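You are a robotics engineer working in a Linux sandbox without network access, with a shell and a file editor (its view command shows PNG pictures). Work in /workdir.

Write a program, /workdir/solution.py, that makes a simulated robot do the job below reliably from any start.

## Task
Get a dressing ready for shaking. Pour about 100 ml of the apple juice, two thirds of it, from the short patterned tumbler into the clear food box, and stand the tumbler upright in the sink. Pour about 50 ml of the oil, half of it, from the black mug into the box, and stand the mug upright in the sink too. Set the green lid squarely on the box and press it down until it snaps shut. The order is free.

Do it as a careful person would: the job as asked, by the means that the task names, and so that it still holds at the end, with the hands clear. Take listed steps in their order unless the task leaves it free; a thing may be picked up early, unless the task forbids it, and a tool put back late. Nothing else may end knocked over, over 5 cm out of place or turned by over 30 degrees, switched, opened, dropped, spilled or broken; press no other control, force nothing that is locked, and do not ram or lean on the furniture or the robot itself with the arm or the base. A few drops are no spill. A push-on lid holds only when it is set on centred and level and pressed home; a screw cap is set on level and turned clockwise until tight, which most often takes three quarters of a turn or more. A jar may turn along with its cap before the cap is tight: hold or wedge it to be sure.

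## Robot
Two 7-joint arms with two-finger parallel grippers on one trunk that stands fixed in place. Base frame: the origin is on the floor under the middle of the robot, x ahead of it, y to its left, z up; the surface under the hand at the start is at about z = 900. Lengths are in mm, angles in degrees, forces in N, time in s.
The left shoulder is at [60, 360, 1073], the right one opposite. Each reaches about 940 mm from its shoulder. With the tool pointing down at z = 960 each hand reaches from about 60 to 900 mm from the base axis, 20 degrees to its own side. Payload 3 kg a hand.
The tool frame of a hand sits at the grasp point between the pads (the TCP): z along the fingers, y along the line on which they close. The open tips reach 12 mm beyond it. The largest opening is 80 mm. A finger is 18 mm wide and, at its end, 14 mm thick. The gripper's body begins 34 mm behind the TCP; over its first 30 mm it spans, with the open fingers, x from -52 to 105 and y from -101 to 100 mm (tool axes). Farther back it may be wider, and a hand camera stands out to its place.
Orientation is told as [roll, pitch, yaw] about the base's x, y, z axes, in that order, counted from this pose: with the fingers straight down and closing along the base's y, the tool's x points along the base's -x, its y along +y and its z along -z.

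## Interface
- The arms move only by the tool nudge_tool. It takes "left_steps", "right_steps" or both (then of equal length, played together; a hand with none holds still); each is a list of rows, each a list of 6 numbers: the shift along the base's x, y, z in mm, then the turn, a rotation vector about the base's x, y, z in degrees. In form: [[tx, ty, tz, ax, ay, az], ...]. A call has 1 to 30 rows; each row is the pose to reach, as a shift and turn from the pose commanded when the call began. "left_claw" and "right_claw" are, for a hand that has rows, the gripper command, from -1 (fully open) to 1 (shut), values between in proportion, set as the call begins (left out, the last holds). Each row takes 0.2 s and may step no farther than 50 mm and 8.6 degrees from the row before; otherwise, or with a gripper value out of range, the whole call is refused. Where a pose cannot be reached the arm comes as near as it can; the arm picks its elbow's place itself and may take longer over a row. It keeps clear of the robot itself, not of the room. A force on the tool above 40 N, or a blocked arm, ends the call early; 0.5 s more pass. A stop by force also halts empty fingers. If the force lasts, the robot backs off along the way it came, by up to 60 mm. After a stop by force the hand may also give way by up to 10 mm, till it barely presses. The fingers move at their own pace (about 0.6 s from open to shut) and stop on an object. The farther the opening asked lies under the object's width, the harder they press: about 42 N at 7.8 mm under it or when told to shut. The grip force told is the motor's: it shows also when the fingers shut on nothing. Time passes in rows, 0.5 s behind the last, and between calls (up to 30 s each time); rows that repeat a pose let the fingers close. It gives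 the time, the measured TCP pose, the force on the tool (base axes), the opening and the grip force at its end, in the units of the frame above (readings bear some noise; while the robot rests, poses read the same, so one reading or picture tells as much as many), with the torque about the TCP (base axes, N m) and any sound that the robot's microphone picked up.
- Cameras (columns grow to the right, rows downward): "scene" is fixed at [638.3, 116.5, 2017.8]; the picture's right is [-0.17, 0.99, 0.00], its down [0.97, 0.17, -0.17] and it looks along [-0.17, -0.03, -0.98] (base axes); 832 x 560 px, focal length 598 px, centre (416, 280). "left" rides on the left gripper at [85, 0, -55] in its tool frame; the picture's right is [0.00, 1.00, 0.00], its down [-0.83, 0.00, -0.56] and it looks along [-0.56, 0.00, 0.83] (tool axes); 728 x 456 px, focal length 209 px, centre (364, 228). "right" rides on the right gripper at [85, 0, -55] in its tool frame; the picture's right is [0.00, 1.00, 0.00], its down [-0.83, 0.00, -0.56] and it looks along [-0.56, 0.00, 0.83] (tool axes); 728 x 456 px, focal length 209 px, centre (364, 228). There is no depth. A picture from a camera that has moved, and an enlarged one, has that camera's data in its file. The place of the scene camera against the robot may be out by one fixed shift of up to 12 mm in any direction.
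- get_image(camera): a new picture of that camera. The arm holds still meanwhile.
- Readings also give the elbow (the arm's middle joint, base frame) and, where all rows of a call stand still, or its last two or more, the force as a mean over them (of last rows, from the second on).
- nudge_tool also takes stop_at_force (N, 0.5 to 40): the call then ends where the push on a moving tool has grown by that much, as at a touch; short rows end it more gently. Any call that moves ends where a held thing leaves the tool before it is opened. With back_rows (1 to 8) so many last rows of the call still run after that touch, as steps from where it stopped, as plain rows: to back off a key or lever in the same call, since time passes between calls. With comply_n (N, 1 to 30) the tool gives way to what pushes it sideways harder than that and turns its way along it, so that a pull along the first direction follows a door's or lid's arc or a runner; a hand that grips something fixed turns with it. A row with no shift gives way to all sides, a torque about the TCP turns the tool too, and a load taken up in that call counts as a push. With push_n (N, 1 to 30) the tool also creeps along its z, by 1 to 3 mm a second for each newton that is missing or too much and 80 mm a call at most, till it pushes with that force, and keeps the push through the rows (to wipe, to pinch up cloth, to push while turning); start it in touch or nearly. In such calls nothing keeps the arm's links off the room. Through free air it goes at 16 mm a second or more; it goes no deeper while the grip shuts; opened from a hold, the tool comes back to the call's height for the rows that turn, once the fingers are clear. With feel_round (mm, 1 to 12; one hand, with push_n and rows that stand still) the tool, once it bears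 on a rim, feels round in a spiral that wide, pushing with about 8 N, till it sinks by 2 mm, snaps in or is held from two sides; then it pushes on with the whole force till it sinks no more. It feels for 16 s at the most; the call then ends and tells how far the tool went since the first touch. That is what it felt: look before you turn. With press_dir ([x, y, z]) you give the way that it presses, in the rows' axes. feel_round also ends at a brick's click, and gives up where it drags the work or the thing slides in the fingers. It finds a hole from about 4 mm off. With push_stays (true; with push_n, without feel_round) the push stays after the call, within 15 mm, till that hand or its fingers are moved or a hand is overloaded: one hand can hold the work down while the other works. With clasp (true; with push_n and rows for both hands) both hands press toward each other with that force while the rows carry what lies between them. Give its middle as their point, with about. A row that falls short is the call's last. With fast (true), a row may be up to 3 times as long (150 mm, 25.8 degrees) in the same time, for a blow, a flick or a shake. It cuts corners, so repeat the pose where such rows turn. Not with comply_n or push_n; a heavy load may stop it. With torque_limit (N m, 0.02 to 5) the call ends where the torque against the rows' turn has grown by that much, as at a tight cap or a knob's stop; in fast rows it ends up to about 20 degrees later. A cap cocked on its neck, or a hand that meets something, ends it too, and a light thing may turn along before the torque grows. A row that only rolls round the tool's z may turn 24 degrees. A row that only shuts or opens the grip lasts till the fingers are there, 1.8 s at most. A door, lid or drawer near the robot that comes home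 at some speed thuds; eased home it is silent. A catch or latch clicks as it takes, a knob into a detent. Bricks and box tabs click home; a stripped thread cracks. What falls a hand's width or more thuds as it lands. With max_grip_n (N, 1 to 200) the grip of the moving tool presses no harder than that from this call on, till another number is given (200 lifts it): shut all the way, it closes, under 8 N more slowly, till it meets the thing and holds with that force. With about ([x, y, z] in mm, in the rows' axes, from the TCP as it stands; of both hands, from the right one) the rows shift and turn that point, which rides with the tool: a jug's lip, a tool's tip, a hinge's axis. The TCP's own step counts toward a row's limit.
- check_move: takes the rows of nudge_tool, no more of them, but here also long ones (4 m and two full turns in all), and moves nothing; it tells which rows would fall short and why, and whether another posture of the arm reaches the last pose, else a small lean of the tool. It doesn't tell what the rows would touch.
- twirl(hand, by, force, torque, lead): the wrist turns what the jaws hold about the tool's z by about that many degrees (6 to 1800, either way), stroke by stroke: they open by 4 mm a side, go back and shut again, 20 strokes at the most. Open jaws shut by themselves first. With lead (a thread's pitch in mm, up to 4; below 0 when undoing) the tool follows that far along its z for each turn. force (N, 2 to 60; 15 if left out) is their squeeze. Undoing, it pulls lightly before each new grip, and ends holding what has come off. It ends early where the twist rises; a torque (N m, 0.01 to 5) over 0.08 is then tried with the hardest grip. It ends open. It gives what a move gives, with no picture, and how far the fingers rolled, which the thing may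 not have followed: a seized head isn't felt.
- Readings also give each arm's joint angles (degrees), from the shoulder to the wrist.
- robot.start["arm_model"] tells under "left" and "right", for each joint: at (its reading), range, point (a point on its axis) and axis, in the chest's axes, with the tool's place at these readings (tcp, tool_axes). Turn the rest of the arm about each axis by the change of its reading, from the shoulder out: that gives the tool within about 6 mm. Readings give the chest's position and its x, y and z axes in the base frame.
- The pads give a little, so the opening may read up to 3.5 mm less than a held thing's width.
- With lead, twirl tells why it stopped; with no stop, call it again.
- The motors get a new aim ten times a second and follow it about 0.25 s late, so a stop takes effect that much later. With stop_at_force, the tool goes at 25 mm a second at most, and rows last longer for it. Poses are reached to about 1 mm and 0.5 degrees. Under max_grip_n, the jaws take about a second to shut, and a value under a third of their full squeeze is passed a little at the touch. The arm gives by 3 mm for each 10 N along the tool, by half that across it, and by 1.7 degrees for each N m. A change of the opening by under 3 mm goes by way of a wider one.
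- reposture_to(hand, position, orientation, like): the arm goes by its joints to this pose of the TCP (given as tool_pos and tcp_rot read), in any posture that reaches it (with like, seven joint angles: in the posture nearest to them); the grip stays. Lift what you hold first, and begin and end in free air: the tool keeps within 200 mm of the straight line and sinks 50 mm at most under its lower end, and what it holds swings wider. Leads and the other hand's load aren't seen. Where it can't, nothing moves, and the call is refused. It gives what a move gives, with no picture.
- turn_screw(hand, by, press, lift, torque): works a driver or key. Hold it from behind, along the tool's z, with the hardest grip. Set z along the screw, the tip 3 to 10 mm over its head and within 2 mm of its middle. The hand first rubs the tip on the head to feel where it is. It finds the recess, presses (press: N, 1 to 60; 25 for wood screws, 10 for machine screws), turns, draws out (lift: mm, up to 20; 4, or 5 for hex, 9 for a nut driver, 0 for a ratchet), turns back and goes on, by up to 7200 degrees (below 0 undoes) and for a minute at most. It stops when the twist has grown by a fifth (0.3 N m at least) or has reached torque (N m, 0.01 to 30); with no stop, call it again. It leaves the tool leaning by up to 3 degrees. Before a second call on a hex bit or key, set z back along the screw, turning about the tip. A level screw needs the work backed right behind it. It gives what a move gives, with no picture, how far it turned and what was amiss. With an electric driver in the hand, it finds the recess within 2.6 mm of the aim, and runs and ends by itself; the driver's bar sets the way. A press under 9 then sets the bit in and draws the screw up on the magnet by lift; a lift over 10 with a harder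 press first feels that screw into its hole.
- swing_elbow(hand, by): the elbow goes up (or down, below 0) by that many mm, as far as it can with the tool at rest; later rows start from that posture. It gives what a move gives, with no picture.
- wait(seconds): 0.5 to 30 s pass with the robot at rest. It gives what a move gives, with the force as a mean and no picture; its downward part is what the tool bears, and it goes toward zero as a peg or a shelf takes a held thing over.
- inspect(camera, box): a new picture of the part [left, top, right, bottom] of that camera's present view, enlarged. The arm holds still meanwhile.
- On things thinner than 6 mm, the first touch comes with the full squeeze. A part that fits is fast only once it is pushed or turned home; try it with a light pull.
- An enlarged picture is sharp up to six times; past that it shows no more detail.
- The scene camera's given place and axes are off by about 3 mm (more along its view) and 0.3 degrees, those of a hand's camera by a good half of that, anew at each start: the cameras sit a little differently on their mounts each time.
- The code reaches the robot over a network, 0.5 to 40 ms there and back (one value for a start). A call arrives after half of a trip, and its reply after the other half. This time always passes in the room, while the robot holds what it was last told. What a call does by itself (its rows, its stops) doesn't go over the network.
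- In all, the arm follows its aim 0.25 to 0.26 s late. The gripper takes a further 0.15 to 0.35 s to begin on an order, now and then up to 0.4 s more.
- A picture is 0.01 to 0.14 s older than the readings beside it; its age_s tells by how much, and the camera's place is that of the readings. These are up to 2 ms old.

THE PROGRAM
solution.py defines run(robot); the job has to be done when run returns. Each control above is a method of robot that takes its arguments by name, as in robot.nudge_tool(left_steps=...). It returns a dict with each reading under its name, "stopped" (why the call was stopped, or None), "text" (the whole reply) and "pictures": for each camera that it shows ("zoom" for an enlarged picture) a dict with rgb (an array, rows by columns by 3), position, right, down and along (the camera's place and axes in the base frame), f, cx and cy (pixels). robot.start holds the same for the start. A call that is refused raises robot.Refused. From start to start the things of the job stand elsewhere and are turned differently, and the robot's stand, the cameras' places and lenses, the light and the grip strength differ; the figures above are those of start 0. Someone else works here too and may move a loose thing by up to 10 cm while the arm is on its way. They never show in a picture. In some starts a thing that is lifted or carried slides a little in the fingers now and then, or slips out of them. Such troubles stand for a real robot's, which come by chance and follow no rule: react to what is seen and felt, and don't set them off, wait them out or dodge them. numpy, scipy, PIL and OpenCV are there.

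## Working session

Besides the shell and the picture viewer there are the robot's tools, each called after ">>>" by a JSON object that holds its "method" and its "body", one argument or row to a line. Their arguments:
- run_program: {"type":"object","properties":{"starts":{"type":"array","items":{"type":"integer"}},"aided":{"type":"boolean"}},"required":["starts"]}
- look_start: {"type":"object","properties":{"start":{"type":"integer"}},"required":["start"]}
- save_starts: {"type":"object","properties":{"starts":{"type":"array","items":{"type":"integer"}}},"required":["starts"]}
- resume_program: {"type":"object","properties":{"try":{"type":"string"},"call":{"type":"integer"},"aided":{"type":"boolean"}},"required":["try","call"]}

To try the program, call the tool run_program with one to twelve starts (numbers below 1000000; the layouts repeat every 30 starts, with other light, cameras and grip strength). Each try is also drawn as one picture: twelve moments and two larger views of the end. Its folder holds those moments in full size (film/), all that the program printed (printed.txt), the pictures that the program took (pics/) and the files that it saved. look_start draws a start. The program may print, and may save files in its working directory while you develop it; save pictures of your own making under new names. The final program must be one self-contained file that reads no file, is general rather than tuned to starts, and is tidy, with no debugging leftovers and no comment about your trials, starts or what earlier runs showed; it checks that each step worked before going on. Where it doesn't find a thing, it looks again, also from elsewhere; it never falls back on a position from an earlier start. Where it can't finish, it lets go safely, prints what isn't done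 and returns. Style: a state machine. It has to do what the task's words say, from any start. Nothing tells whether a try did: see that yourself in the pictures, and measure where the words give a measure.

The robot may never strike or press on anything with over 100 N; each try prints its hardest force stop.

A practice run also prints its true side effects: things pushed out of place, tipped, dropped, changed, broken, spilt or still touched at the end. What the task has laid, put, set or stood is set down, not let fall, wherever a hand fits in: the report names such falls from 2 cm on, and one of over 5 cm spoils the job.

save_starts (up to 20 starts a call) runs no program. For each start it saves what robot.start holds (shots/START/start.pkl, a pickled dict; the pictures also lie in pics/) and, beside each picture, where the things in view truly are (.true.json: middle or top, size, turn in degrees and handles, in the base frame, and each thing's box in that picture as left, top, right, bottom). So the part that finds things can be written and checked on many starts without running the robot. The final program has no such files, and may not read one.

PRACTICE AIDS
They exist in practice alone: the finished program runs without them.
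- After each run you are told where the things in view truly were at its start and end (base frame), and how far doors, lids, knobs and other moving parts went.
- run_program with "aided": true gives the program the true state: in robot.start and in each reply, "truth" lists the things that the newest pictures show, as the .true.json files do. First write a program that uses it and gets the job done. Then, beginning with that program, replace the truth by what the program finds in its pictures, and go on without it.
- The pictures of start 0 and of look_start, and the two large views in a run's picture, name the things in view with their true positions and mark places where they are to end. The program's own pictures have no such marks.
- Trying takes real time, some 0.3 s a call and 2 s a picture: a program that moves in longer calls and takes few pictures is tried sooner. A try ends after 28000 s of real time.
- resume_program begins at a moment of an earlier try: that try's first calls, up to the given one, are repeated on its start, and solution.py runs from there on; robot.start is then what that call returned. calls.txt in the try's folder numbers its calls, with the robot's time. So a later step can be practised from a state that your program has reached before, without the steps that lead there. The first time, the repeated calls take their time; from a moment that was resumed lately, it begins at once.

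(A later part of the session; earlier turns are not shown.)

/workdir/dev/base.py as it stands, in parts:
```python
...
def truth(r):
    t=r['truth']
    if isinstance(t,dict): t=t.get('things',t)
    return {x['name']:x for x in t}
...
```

View /workdir/dev/m.png

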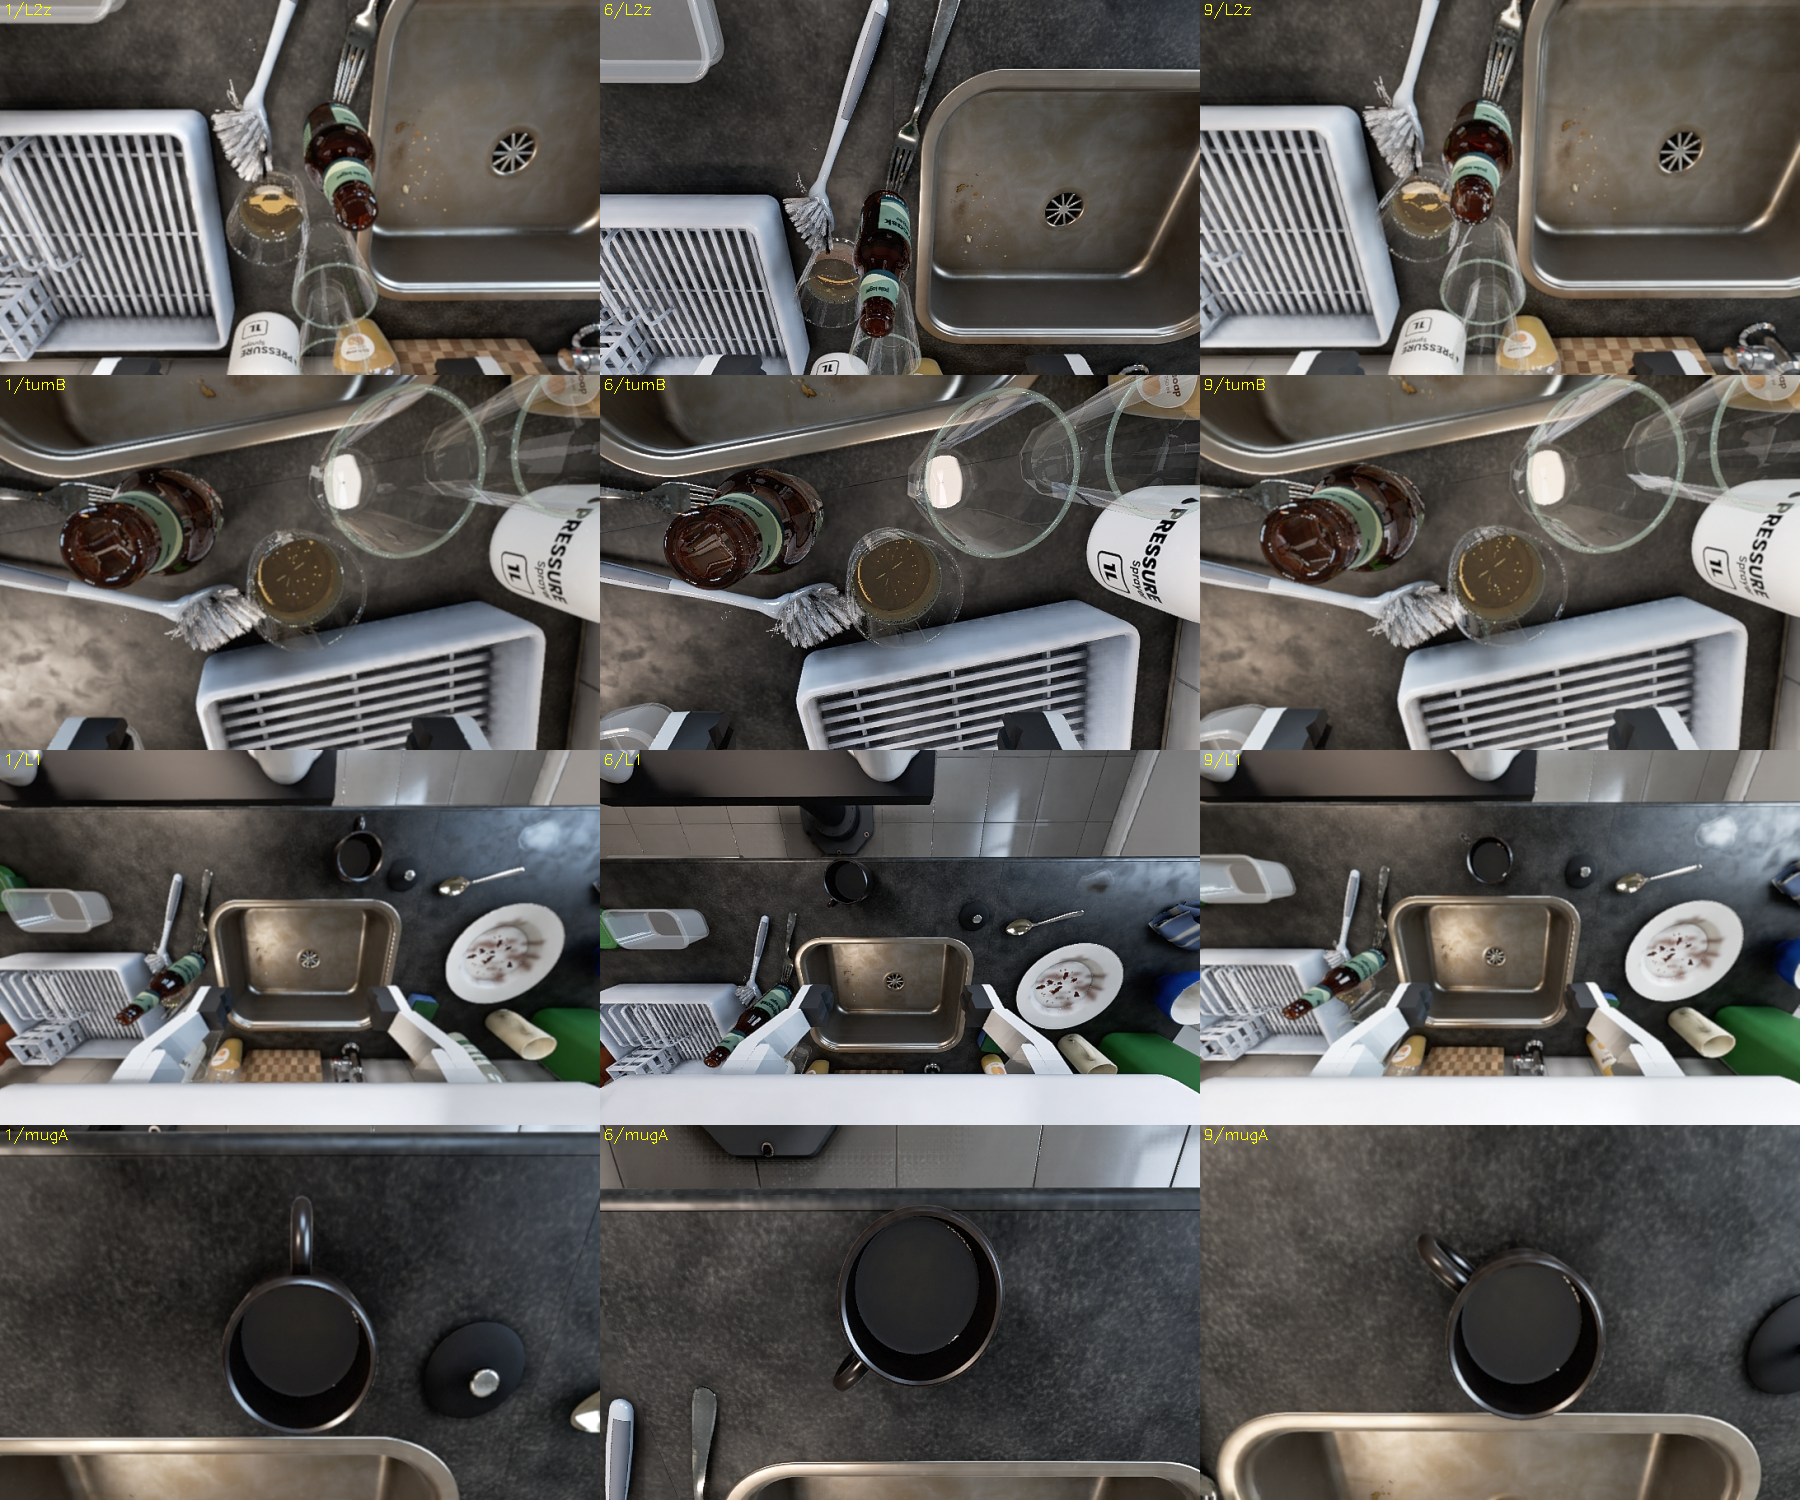

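```bash
cd /workdir; ls; ls dev runs | head -80; cat dev/base.py; cat dev/kin.py
```

```text
dev
pics
runs
shots
solution.py
start0
dev:
base.py
kin.py
m.png
m2.png
mont.py
mp.py
t.py
table.py

runs:
003_start0
004_start0
005_start0
006_start0
007_start0
008_start0
009_start0
010_start0
011_start0
012_start1
012_start10
012_start11
012_start12
012_start2
012_start3
012_start4
012_start5
012_start6
012_start7
012_start8
012_start9
import numpy as np, cv2, pickle, time
from scipy.spatial.transform import Rotation as Rot
R0 = np.diag([-1.0, 1.0, -1.0])
def rpy2R(rpy): return Rot.from_euler('xyz', rpy, degrees=True).as_matrix() @ R0
def R2rpy(R): return Rot.from_matrix(R @ R0).as_euler('xyz', degrees=True)
def rv(v): return Rot.from_rotvec(np.radians(v)).as_matrix()
def vr(R): return np.degrees(Rot.from_matrix(R).as_rotvec())
class Bot:
    def __init__(s, robot):
        s.r = robot; s.last = robot.start
        s.cmd = {h: (np.array(s.last[h+'_tool_pos'], float), rpy2R(s.last[h+'_tcp_rot'])) for h in ('left','right')}
    def pose(s, h): return np.array(s.last[h+'_tool_pos'], float), rpy2R(s.last[h+'_tcp_rot'])
    def sync(s,h): s.cmd[h]=s.pose(h)
    def go(s, h, p=None, R=None, step=40, astep=7, claw=None, hold=0, **kw):
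        p0, Rr = s.cmd[h]
        p = p0 if p is None else np.array(p, float); R = Rr if R is None else R
        w = vr(R @ Rr.T)
        n = max(1, int(np.ceil(max(np.linalg.norm(p-p0)/step, np.linalg.norm(w)/astep))))
        poses = [(p0+(p-p0)*k/n, rv(w*k/n) @ Rr) for k in range(1, n+1)]
        poses += [poses[-1]]*hold
        return s.path(h, poses, claw, **kw)
    def path(s,h,poses,claw=None,**kw):
        for i in range(0, len(poses), 30):
            pc, Rc = s.cmd[h]
            rows = [list(map(float, np.r_[q-pc, vr(Q @ Rc.T)])) for q, Q in poses[i:i+30]]
            a = {h+'_steps': rows}
            if claw is not None: a[h+'_claw'] = claw
            s.last = s.r.nudge_tool(**a, **kw)
            s.cmd[h] = poses[i:i+30][-1]
            ex=[l for l in s.last['text'].split('\n') if not l.startswith(('left_','right_','chest','time','stopped in')) and 'joints allow' not in l]
            if ex: print('NOTE',ex)
            pm,Rm=s.pose(h)
            if not s.last['stopped'] and (np.linalg.norm(pm-s.cmd[h][0])>6 or np.linalg.norm(vr(Rm@s.cmd[h][1].T))>1.5):
                print('SHORT',pm,s.cmd[h][0],vr(Rm@s.cmd[h][1].T),s.last[h+'_joint angles']); s.sync(h)
            if s.last['stopped']:
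                print('STOP', s.last['stopped'][:90]); s.sync(h); break
        return s.last
    def pic(s, cam, name, box=None):
        r = s.r.get_image(camera=cam) if box is None else s.r.inspect(camera=cam, box=[int(b) for b in box])
        p = r['pictures'][cam if box is None else 'zoom']
        cv2.imwrite(name+'.png', p['rgb'][..., ::-1]); pickle.dump(p, open(name+'.pkl', 'wb'))
        return p
def proj(p, X):
    d = np.asarray(X, float)-p['position']; z = d @ p['along']
    return np.stack([p['cx']+p['f']*(d @ p['right'])/z, p['cy']+p['f']*(d @ p['down'])/z], -1)
def truth(r):
    t=r['truth']
    if isinstance(t,dict): t=t.get('things',t)
    return {x['name']:x for x in t}
def zoom_at(b, cam, X, half, name):
    p = b.r.get_image(camera=cam)['pictures'][cam]
    u = proj(p, X); h = half*p['f']/np.linalg.norm(np.array(X)-p['position'])
    H,W=p['rgb'].shape[:2]
    return b.pic(cam, name, [max(0,u[0]-h*1.3), max(0,u[1]-h), min(W,u[0]+h*1.3), min(H,u[1]+h)])
def show(b,h,tag):
    r=b.last
    print(tag, 't',r['time'], r[h+'_tool_pos'], r[h+'_tcp_rot'], 'F',r.get(h+'_mean force',r[h+'_wrist_force']), 'w',r[h+'_grip_width'], r[h+'_grip_force'], [l for l in r['text'].split('\n') if 'sound' in l or 'heard' in l])
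def tr(b,cam,names):
    r=b.r.get_image(camera=cam); T=truth(r)
    for n in names:
        if n in T: print('   ',n,T[n]['centre'],T[n]['yaw'],T[n]['tilt'],T[n]['foot_top_z'])
    return T
def circ(c,r,z,n=90):
    a=np.linspace(0,2*np.pi,n); return np.c_[c[0]+r*np.cos(a),c[1]+r*np.sin(a),np.full(n,z)]
def draw(im,p,X,col=(0,255,0),s=1):
    for u in proj(p,X)*s:
        if np.all(np.abs(u)<1e4): cv2.circle(im,(int(u[0]),int(u[1])),1,col,-1)
def gam(p,g=.6): return np.ascontiguousarray((255*(p['rgb'][...,::-1]/255.)**g).astype(np.uint8))
def ortho(p,c,z,half,res,g=.6):
    u,v=np.meshgrid(np.arange(-half,half,res),np.arange(-half,half,res))
    X=np.stack([c[0]+v,c[1]+u,np.full(u.shape,float(z))],-1); m=proj(p,X).astype(np.float32)
    return cv2.remap(gam(p,g),m[...,0]-.5,m[...,1]-.5,cv2.INTER_LINEAR)
def grid(im,half,res,st=50):
    for g in np.arange(-(half//st)*st,half,st):
        k=int((g+half)/res); cv2.line(im,(k,0),(k,im.shape[0]),(0,160,0),1); cv2.line(im,(0,k),(im.shape[1],k),(0,160,0),1); cv2.putText(im,str(int(g)),(k,12),0,.4,(0,0,255))
    return im
def U(a): return np.array([np.cos(np.radians(a)),np.sin(np.radians(a)),0])
def grasp(phi,s,beta,roll,r,z):
    u=U(phi); zz=np.array([0,0,-1.]); y=s*u; R=np.c_[np.cross(y,zz),y,zz]
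    return u*r+[0,0,z],rv(np.cross([0,0,1],u)*roll)@R@rv([0,beta,0])
import numpy as np
from scipy.spatial.transform import Rotation as Rot
class Kin:
    def __init__(s,m,chest=(0,0,1073)):
        s.q0=np.radians(m['at']); s.lim=np.radians(m['range']); s.pt=np.array(m['point'])+chest
        s.ax=np.array(m['axis']); s.ax/=np.linalg.norm(s.ax,axis=1)[:,None]
        s.tcp=np.array(m['tcp'])+chest; s.Rt=np.array(m['tool_axes']).T
        s.K=np.array([np.cross(np.eye(3),a) for a in s.ax]); s.K2=s.K@s.K
    def fk(s,q):
        d=q-s.q0; E=np.eye(3)+np.sin(d)[:,None,None]*s.K+(1-np.cos(d))[:,None,None]*s.K2
        R=np.eye(3); t=np.zeros(3); P=np.empty((7,3)); A=np.empty((7,3))
        for i in range(7):
            P[i]=R@s.pt[i]+t; A[i]=R@s.ax[i]
            R=R@E[i]; t=P[i]-R@s.pt[i]
        return R@s.tcp+t,R@s.Rt,P,A
    def jac(s,q):
        p,R,P,A=s.fk(q); return p,R,np.vstack([np.cross(A,p-P).T/1000,A.T])
```

View /workdir/start0/pics/000_scene.png

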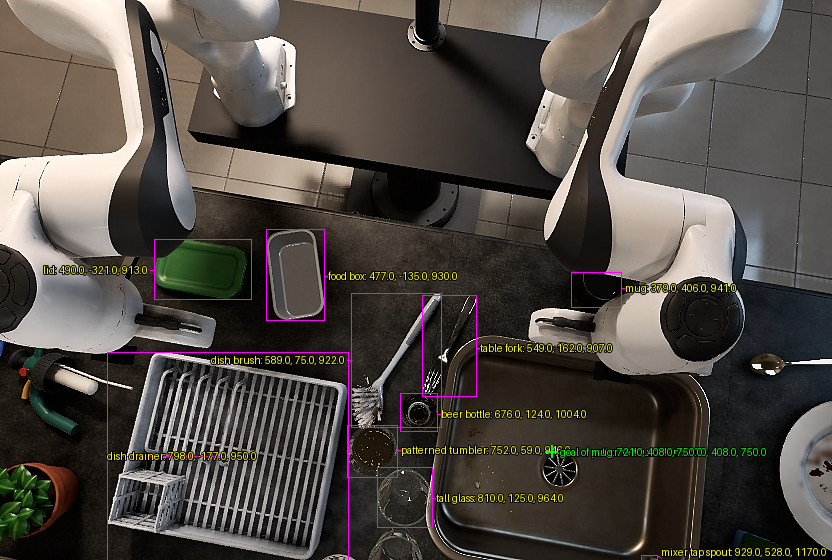

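```bash
cd /workdir; cat dev/mp.py dev/table.py; ls runs/012_start1; python dev/table.py 2>/dev/null | head -50; cat solution.py | tail -50
```

```text
import sys,pickle,numpy as np,cv2
out,cols,w,g=sys.argv[1],int(sys.argv[2]),int(sys.argv[3]),float(sys.argv[4])
ims=[]
for f in sys.argv[5:]:
    a=pickle.load(open(f,'rb'))['rgb'][...,::-1]; a=(255*(a/255.)**g).astype(np.uint8)
    a=cv2.resize(a,(w,w*456//728),interpolation=cv2.INTER_AREA); cv2.putText(a,f.split('start')[-1][:-4],(3,14),0,.5,(0,255,255)); ims.append(a)
while len(ims)%cols: ims.append(ims[0]*0)
cv2.imwrite(out,np.vstack([np.hstack(ims[i:i+cols]) for i in range(0,len(ims),cols)]))
import json,pickle,sys,numpy as np
for s in range(40):
    t={}
    for c in ['scene','left','right']:
        for th in json.load(open(f'shots/{s}/pics/000_{c}.true.json'))['things']: t[th['name']]=th
    st=pickle.load(open(f'shots/{s}/start.pkl','rb'))
    print('==',s,'L',st['left_tool_pos'],'R',st['right_tool_pos'],'chest',st['chest position'],'cam',st['pictures']['scene']['position'], st['pictures']['scene']['f'],st['pictures']['left']['f'])
    for n in ['patterned tumbler','mug','food box','lid','sink bowl']:
        th=t.get(n)
        if th: print('   ',n,th.get('centre',th.get('top')),th['size'],th['yaw'],th.get('tilt'))
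    print('    other:',[(n,[int(v) for v in th.get('centre')[:2]]) for n,th in t.items() if n not in ['patterned tumbler','mug','food box','lid','sink bowl']])
L1.pkl
L2.pkl
L2z.pkl
R1.pkl
S.pkl
boxA.pkl
boxB.pkl
calls.txt
film
film.png
lidA.pkl
mugA.pkl
mugB.pkl
pics
printed.txt
solution.py
truth.pkl
tumA.pkl
tumB.pkl
== 0 L [540.3, 339.0, 1234.7] R [617.0, -234.5, 1260.8] chest [-0.1, -0.0, 1073.1] cam [ 638.3  116.5 2017.8] 597.9 208.9
    patterned tumbler [752.0, 59.0, 946.0] [83.0, 83.0, 93.0] -78.0 0
    mug [379.0, 406.0, 941.0] [115.0, 81.0, 82.0] -174.0 0
    food box [477.0, -135.0, 930.0] [162.0, 90.0, 61.0] 19.0 0
    lid [490.0, -321.0, 913.0] [170.0, 98.0, 17.0] -90.0 3
    sink bowl [721.0, 408.0, 750.0] [360.0, 280.0] -90.0 None
    other: [('beer bottle', [676, 124]), ('table fork', [549, 162]), ('dish drainer', [798, -177]), ('mixer tap spout', [929, 528]), ('dish brush', [589, 75]), ('tall glass', [810, 125]), ('sink plug', [465, 630])]
== 1 L [468.7, 287.0, 1215.8] R [607.4, -134.1, 1193.3] chest [0.1, 0.1, 1073.0] cam [ 518.6  385.  1997.9] 486.0 208.9
    patterned tumbler [652.0, 59.0, 946.0] [83.0, 83.0, 93.0] -78.0 0
    mug [318.0, 503.0, 941.0] [115.0, 81.0, 82.0] 179.0 0
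    food box [434.0, -132.0, 930.0] [162.0, 90.0, 61.0] -90.0 0
    lid [390.0, -321.0, 913.0] [170.0, 98.0, 17.0] -90.0 3
    sink bowl [621.0, 408.0, 750.0] [360.0, 280.0] -90.0 None
    other: [('dish drainer', [698, -177]), ('beer bottle', [576, 124]), ('dish brush', [489, 75]), ('table fork', [449, 162]), ('tall glass', [810, 128]), ('pressure sprayer bottle', [891, 39]), ('soap pump', [868, 177]), ('mixer tap spout', [829, 528]), ('pump collar', [872, 181])]
== 2 L [506.8, 365.5, 1196.1] R [518.1, -95.5, 1204.3] chest [0.2, -0.1, 1073.1] cam [ 603.8  -68.2 1999.9] 602.3 208.9
    patterned tumbler [752.0, 109.0, 946.0] [83.0, 83.0, 93.0] -78.0 0
    mug [377.0, 363.0, 941.0] [115.0, 81.0, 82.0] 124.0 0
    food box [582.0, -79.0, 930.0] [162.0, 90.0, 61.0] 86.0 0
    lid [490.0, -271.0, 913.0] [170.0, 98.0, 17.0] -90.0 3
    sink bowl [721.0, 458.0, 750.0] [360.0, 280.0] -90.0 None
    other: [('table fork', [549, 212]), ('beer bottle', [676, 174]), ('dish brush', [589, 125]), ('dish drainer', [798, -127]), ('sink plug', [465, 680]), ('tall glass', [810, 175])]
== 3 L [610.1, 264.6, 1289.2] R [521.0, -179.5, 1225.6] chest [0.1, 0.0, 1072.9] cam [ 871.   426.2 2271.2] 667.8 208.9
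    patterned tumbler [752.0, 9.0, 946.0] [83.0, 83.0, 93.0] -78.0 0
    mug [384.0, 431.0, 941.0] [115.0, 81.0, 82.0] -150.0 0
    food box [427.0, -178.0, 930.0] [162.0, 90.0, 61.0] 38.0 0
    lid [490.0, -371.0, 913.0] [170.0, 98.0, 17.0] -90.0 3
    sink bowl [721.0, 358.0, 750.0] [360.0, 280.0] -90.0 None
    other: [('beer bottle', [676, 74]), ('dish brush', [589, 25]), ('mixer tap spout', [929, 478]), ('table fork', [549, 112]), ('dish drainer', [798, -227]), ('tall glass', [810, 75]), ('soap pump', [968, 127])]
== 4 L [505.4, 395.0, 1236.2] R [555.7, -68.7, 1260.3] chest [-0.0, -0.0, 1073.0] cam [ 332.2   63.5 2033.4] 593.2 208.9
    patterned tumbler [652.0, 109.0, 946.0] [83.0, 83.0, 93.0] -78.0 0
    mug [371.0, 403.0, 941.0] [115.0, 81.0, 82.0] -7.0 0
    food box [287.0, -76.0, 930.0] [162.0, 90.0, 61.0] 80.0 0
    lid [390.0, -271.0, 913.0] [170.0, 98.0, 17.0] -90.0 3
    sink bowl [621.0, 458.0, 750.0] [360.0, 280.0] -90.0 None
    other: [('beer bottle', [576, 174]), ('dish drainer', [698, -127]), ('mixer tap spout', [829, 578]), ('dish brush', [489, 125]), ('table fork', [449, 212]), ('tall glass', [710, 175]), ('soap pump', [868, 227])]
== 5 L [536.7, 334.4, 1239.8] R [479.8, -69.4, 1287.2] chest [-0.1, -0.1, 1073.0] cam [ 742.   413.1 2002.1] 535.1 208.9
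    patterned tumbler [752.0, 109.0, 946.0] [83.0, 83.0, 93.0] -78.0 0
    mug [464.0, 457.0, 941.0] [115.0, 81.0, 82.0] -150.0 0
    food box [505.0, -72.0, 930.0] [162.0, 90.0, 61.0] -150.0 0
    lid [490.0, -271.0, 913.0] [170.0, 98.0, 17.0] -90.0 3
    sink bowl [721.0, 458.0, 750.0] [360.0, 280.0] -90.0 None
    other: [('beer bottle', [676, 174]), ('table fork', [549, 212]), ('dish brush', [589, 125]), ('tall glass', [810, 175])]
== 6 L [524.6, 220.2, 1296.5] R [521.5, -234.7, 1200.4] chest [-0.1, -0.0, 1073.1] cam [ 521.9  442.8 2315.6] 717.0 208.9
    patterned tumbler [752.0, 9.0, 946.0] [83.0, 83.0, 93.0] -78.0 0
    mug [394.0, 289.0, 941.0] [115.0, 81.0, 82.0] -45.0 0
    food box [480.0, -150.0, 930.0] [162.0, 90.0, 61.0] -90.0 0
    lid [490.0, -371.0, 913.0] [170.0, 98.0, 17.0] -90.0 3
    sink bowl [721.0, 358.0, 750.0] [360.0, 280.0] -90.0 None
    other: [('beer bottle', [676, 74]), ('dish brush', [589, 25]), ('dish drainer', [798, -227]), ('table fork', [549, 112])]
== 7 L [466.3, 282.3, 1285.9] R [471.0, -116.4, 1251.9] chest [-0.0, -0.1, 1073.0] cam [ 696.   360.9 2007.2] 525.5 208.9
    for u in proj(p,X)*s:
        if np.all(np.abs(u)<1e4): cv2.circle(im,(int(u[0]),int(u[1])),1,col,-1)
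def gam(p,g=.6): return np.ascontiguousarray((255*(p['rgb'][...,::-1]/255.)**g).astype(np.uint8))
def ortho(p,c,z,half,res,g=.6):
    u,v=np.meshgrid(np.arange(-half,half,res),np.arange(-half,half,res))
    X=np.stack([c[0]+v,c[1]+u,np.full(u.shape,float(z))],-1); m=proj(p,X).astype(np.float32)
    return cv2.remap(gam(p,g),m[...,0]-.5,m[...,1]-.5,cv2.INTER_LINEAR)
def grid(im,half,res,st=50):
    for g in np.arange(-(half//st)*st,half,st):
        k=int((g+half)/res); cv2.line(im,(k,0),(k,im.shape[0]),(0,160,0),1); cv2.line(im,(0,k),(im.shape[1],k),(0,160,0),1); cv2.putText(im,str(int(g)),(k,12),0,.4,(0,0,255))
    return im
def U(a): return np.array([np.cos(np.radians(a)),np.sin(np.radians(a)),0])
def grasp(phi,s,beta,roll,r,z):
    u=U(phi); zz=np.array([0,0,-1.]); y=s*u; R=np.c_[np.cross(y,zz),y,zz]
    return u*r+[0,0,z],rv(np.cross([0,0,1],u)*roll)@R@rv([0,beta,0])
def zoomfov(b,cam,ref,X,half,name):
    P,R=b.pose(cam); P0,Rr,p0=ref[cam]
    A=R@Rr.T
    p=dict(p0); p['position']=P+A@(p0['position']-P0)
    for k in ('right','down','along'): p[k]=A@p0[k]
    u=proj(p,X); h=half*p['f']/((np.array(X)-p['position'])@p['along']); w=h*728/456
    l=np.clip(u[0]-w,0,728-2*w); t=np.clip(u[1]-h,0,456-2*h)
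    return b.pic(cam,name,[l,t,l+2*w,t+2*h])
def run(robot):
    b = Bot(robot); t0=time.time()
    ref={h:(*b.pose(h),robot.start['pictures'][h]) for h in ('left','right')}
    TT={}
    def pic(cam,name,box=None):
        r = robot.get_image(camera=cam) if box is None else robot.inspect(camera=cam, box=box)
        p=r['pictures'][cam if box is None else 'zoom']; pickle.dump(p,open(name+'.pkl','wb'))
        TT[name]=r['truth']; T.update(truth(r))
    T=truth(robot.start)
    b.go('right',[440,-280,1240],rpy2R([0,15,0]),step=45); pic('right','R1')
    b.go('left',[440,400,1240],rpy2R([0,15,0]),step=45); pic('left','L1')
    b.go('left',[570,90,1240],rpy2R([0,0,0]),step=45); pic('left','L2'); pic('left','L2z',[182,70,546,298])
    tum=np.array(T['patterned tumbler']['centre']); c=np.r_[tum[:2],0]
    gp,gR=grasp(170,-1,15,5,38,993-15)
    b.go('left',c+[-90,0,1160],rpy2R([0,-10,0]),step=45); zoomfov(b,'left',ref,c+[0,20,980],150,'tumA')
    b.go('left',c+gp+[0,0,170],gR,step=45,astep=8); zoomfov(b,'left',ref,c+[0,20,980],130,'tumB')
    lid=np.array(T['lid']['centre']); box=np.array(T['food box']['centre']); mug=np.array(T['mug']['centre'])
    b.go('left',[480,300,1200],step=45,astep=8)
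    b.go('left',mug+[40,0,190],rpy2R([0,0,0]),step=45,astep=8); zoomfov(b,'left',ref,mug,110,'mugA')
    b.go('left',mug+[-20,0,150],rpy2R([0,0,-70]),step=45,astep=8); zoomfov(b,'left',ref,mug,100,'mugB')
    b.go('right',box+[50,0,200],rpy2R([0,0,0]),step=45); zoomfov(b,'right',ref,box,120,'boxA')
    b.go('right',box+[0,20,160],rpy2R([0,0,70]),step=45,astep=8); zoomfov(b,'right',ref,box,110,'boxB')
    b.go('right',lid+[-20,20,150],rpy2R([0,0,90]),step=45,astep=8); zoomfov(b,'right',ref,lid,110,'lidA')
    pic('scene','S')
    pickle.dump((TT,robot.start['truth']),open('truth.pkl','wb'))
    import os,glob
    for f in glob.glob('*.png'): os.remove(f)
```

```bash
cd /workdir; python dev/mp.py dev/m.png 2 728 0.6 runs/012_start2/{R1,L1,L2,L2z,boxA,lidA}.pkl
```

```text
(no output)
```

View /workdir/dev/m.png

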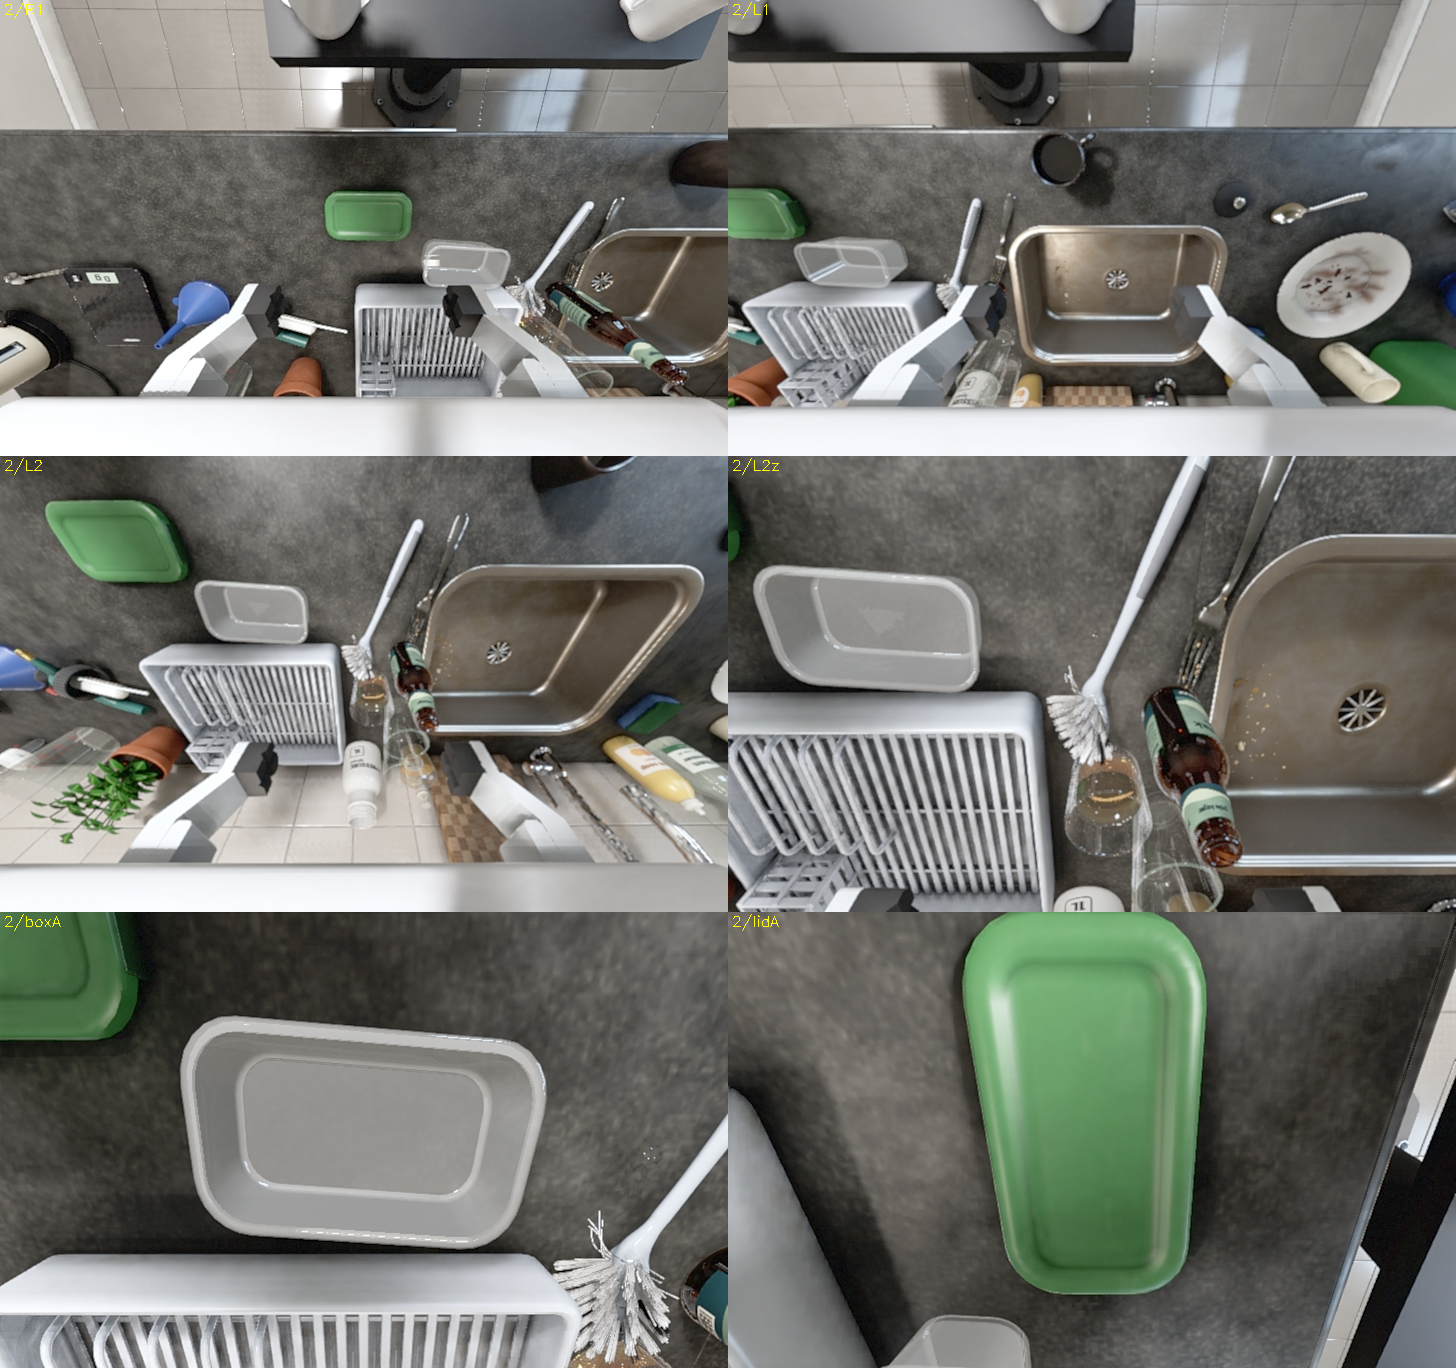

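```bash
cd /workdir; python -c "
import pickle,numpy as np
np.set_printoptions(precision=2,suppress=True,linewidth=160)
st=pickle.load(open('shots/0/start.pkl','rb'))
for h in ('left','right'):
    m=st['arm_model'][h]
    for k in m: print(h,k,np.array(m[k]).tolist())
print(st.keys())
import json
for th in json.load(open('shots/0/pics/000_scene.true.json'))['things']: print(th)
for s in range(1,13):
    TT,t0=pickle.load(open(f'runs/012_start{s}/truth.pkl','rb'))
    first={}
    for k,v in [('start',t0)]+list(TT.items()):
        for x in v:
            c=np.array(x.get('centre',x.get('top')))
            key=x['name']
            if key in first and np.linalg.norm(first[key]-c)>3 and key!='tall glass': print(s,k,key,first[key],c)
            first[key]=c
"

```

```text
left at [0.49, -14.27, 1.73, 110.22, 0.43, 84.06, 2.12]
left range [[-164.0, 164.0], [-99.0, 99.0], [-164.0, 164.0], [6.0, 174.0], [-164.0, 164.0], [-33.0, 179.0], [-209.0, 119.0]]
left point [[60.0, 360.0, 0.0], [60.0, 360.0, 0.0], [-17.9, 360.7, 306.2], [62.0, 357.5, 326.6], [452.2, 342.4, 368.8], [452.2, 342.4, 368.8], [540.1, 339.1, 261.8]]
left axis [[0.0, 0.0, -1.0], [0.0086, 1.0, 0.0], [0.2466, -0.0021, -0.9691], [0.0379, 0.9993, 0.0075], [-0.9939, 0.0369, 0.1036], [0.0371, 0.9993, 0.0], [0.0001, -0.0001, 1.0]]
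left slides [False, False, False, False, False, False, False]
left tcp [540.1, 339.1, 161.8]
left tool_axes [[-1.0, 0.0002, 0.0001], [0.0002, 1.0, 0.0001], [-0.0001, 0.0001, -1.0]]
right at [8.38, 3.08, 4.51, 86.77, -0.24, 90.16, 12.91]
right range [[-164.0, 164.0], [-99.0, 99.0], [-164.0, 164.0], [6.0, 174.0], [-164.0, 164.0], [-33.0, 179.0], [-209.0, 119.0]]
right point [[60.0, -360.0, 0.0], [60.0, -360.0, 0.0], [76.8, -357.5, 315.5], [157.1, -339.1, 311.1], [531.3, -253.9, 394.7], [531.3, -253.9, 394.7], [617.0, -234.2, 287.7]]
right axis [[0.0, 0.0, 1.0], [-0.1458, 0.9893, 0.0], [0.0531, 0.0078, 0.9986], [-0.2231, 0.9748, 0.0042], [0.9748, 0.2231, 0.0028], [-0.2231, 0.9748, 0.0], [0.0, 0.0, -1.0]]
right slides [False, False, False, False, False, False, False]
right tcp [617.0, -234.2, 187.7]
right tool_axes [[-1.0, 0.0003, 0.0], [0.0003, 1.0, 0.0], [0.0, 0.0, -1.0]]
dict_keys(['stopped', 'text', 'time', 'left_tool_pos', 'left_tcp_rot', 'left_wrist_force', 'left_torque', 'left_grip_width', 'left_grip_force', 'left_joint angles', 'left_elbow', 'right_tool_pos', 'right_tcp_rot', 'right_wrist_force', 'right_torque', 'right_grip_width', 'right_grip_force', 'right_joint angles', 'right_elbow', 'chest position', 'chest axes', 'pictures', 'arm_model'])
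{'name': 'patterned tumbler', 'centre': [752.0, 59.0, 946.0], 'size': [83.0, 83.0, 93.0], 'yaw': -78.0, 'tilt': 0, 'foot_top_z': [900.0, 993.0], 'box': [347, 425, 397, 477]}
{'name': 'food box', 'centre': [477.0, -135.0, 930.0], 'size': [162.0, 90.0, 61.0], 'yaw': 19.0, 'tilt': 0, 'foot_top_z': [900.0, 961.0], 'box': [266, 229, 324, 320]}
{'name': 'sink bowl', 'top': [721.0, 408.0, 750.0], 'size': [360.0, 280.0], 'yaw': -90.0}
{'name': 'mug', 'centre': [379.0, 406.0, 941.0], 'size': [115.0, 81.0, 82.0], 'yaw': -174.0, 'tilt': 0, 'foot_top_z': [900.0, 982.0], 'box': [571, 272, 621, 307]}
{'name': 'beer bottle', 'centre': [676.0, 124.0, 1004.0], 'size': [59.0, 59.0, 207.0], 'yaw': -90.0, 'tilt': 0, 'foot_top_z': [900.0, 1107.0], 'box': [400, 393, 437, 431]}
{'name': 'table fork', 'centre': [549.0, 162.0, 907.0], 'size': [203.0, 27.0, 14.0], 'yaw': -17.0, 'tilt': 0, 'foot_top_z': [900.0, 914.0], 'box': [422, 295, 476, 396]}
{'name': 'lid', 'centre': [490.0, -321.0, 913.0], 'size': [170.0, 98.0, 17.0], 'yaw': -90.0, 'tilt': 3, 'foot_top_z': [900.0, 927.0], 'box': [154, 239, 251, 299]}
{'name': 'dish drainer', 'centre': [798.0, -177.0, 950.0], 'size': [340.0, 290.0, 100.0], 'yaw': -90.0, 'tilt': 0, 'foot_top_z': [900.0, 1000.0], 'box': [107, 352, 348, 560]}
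{'name': 'mixer tap spout', 'centre': [929.0, 528.0, 1170.0], 'handles': [[827.0, 483.0, 1133.0]], 'moves': 'turns', 'axis': [0.0, 0.0, 1.0], 'pivot': [1000.0, 560.0, 990.0], 'now': 24.0, 'shut_open': [0.0, 60.0], 'box': [641, 555, 657, 560]}
{'name': 'dish brush', 'centre': [589.0, 75.0, 922.0], 'size': [277.0, 79.0, 56.0], 'yaw': -24.0, 'tilt': 141, 'foot_top_z': [876.0, 969.0], 'box': [351, 293, 441, 427]}
{'name': 'tall glass', 'centre': [810.0, 125.0, 964.0], 'size': [86.0, 86.0, 129.0], 'yaw': -82.0, 'tilt': 0, 'foot_top_z': [900.0, 1029.0], 'box': [377, 467, 432, 527]}
{'name': 'sink plug', 'centre': [465.0, 630.0, 913.0], 'size': [72.0, 72.0, 27.0], 'yaw': -90.0, 'tilt': 0, 'foot_top_z': [900.0, 927.0]}
```

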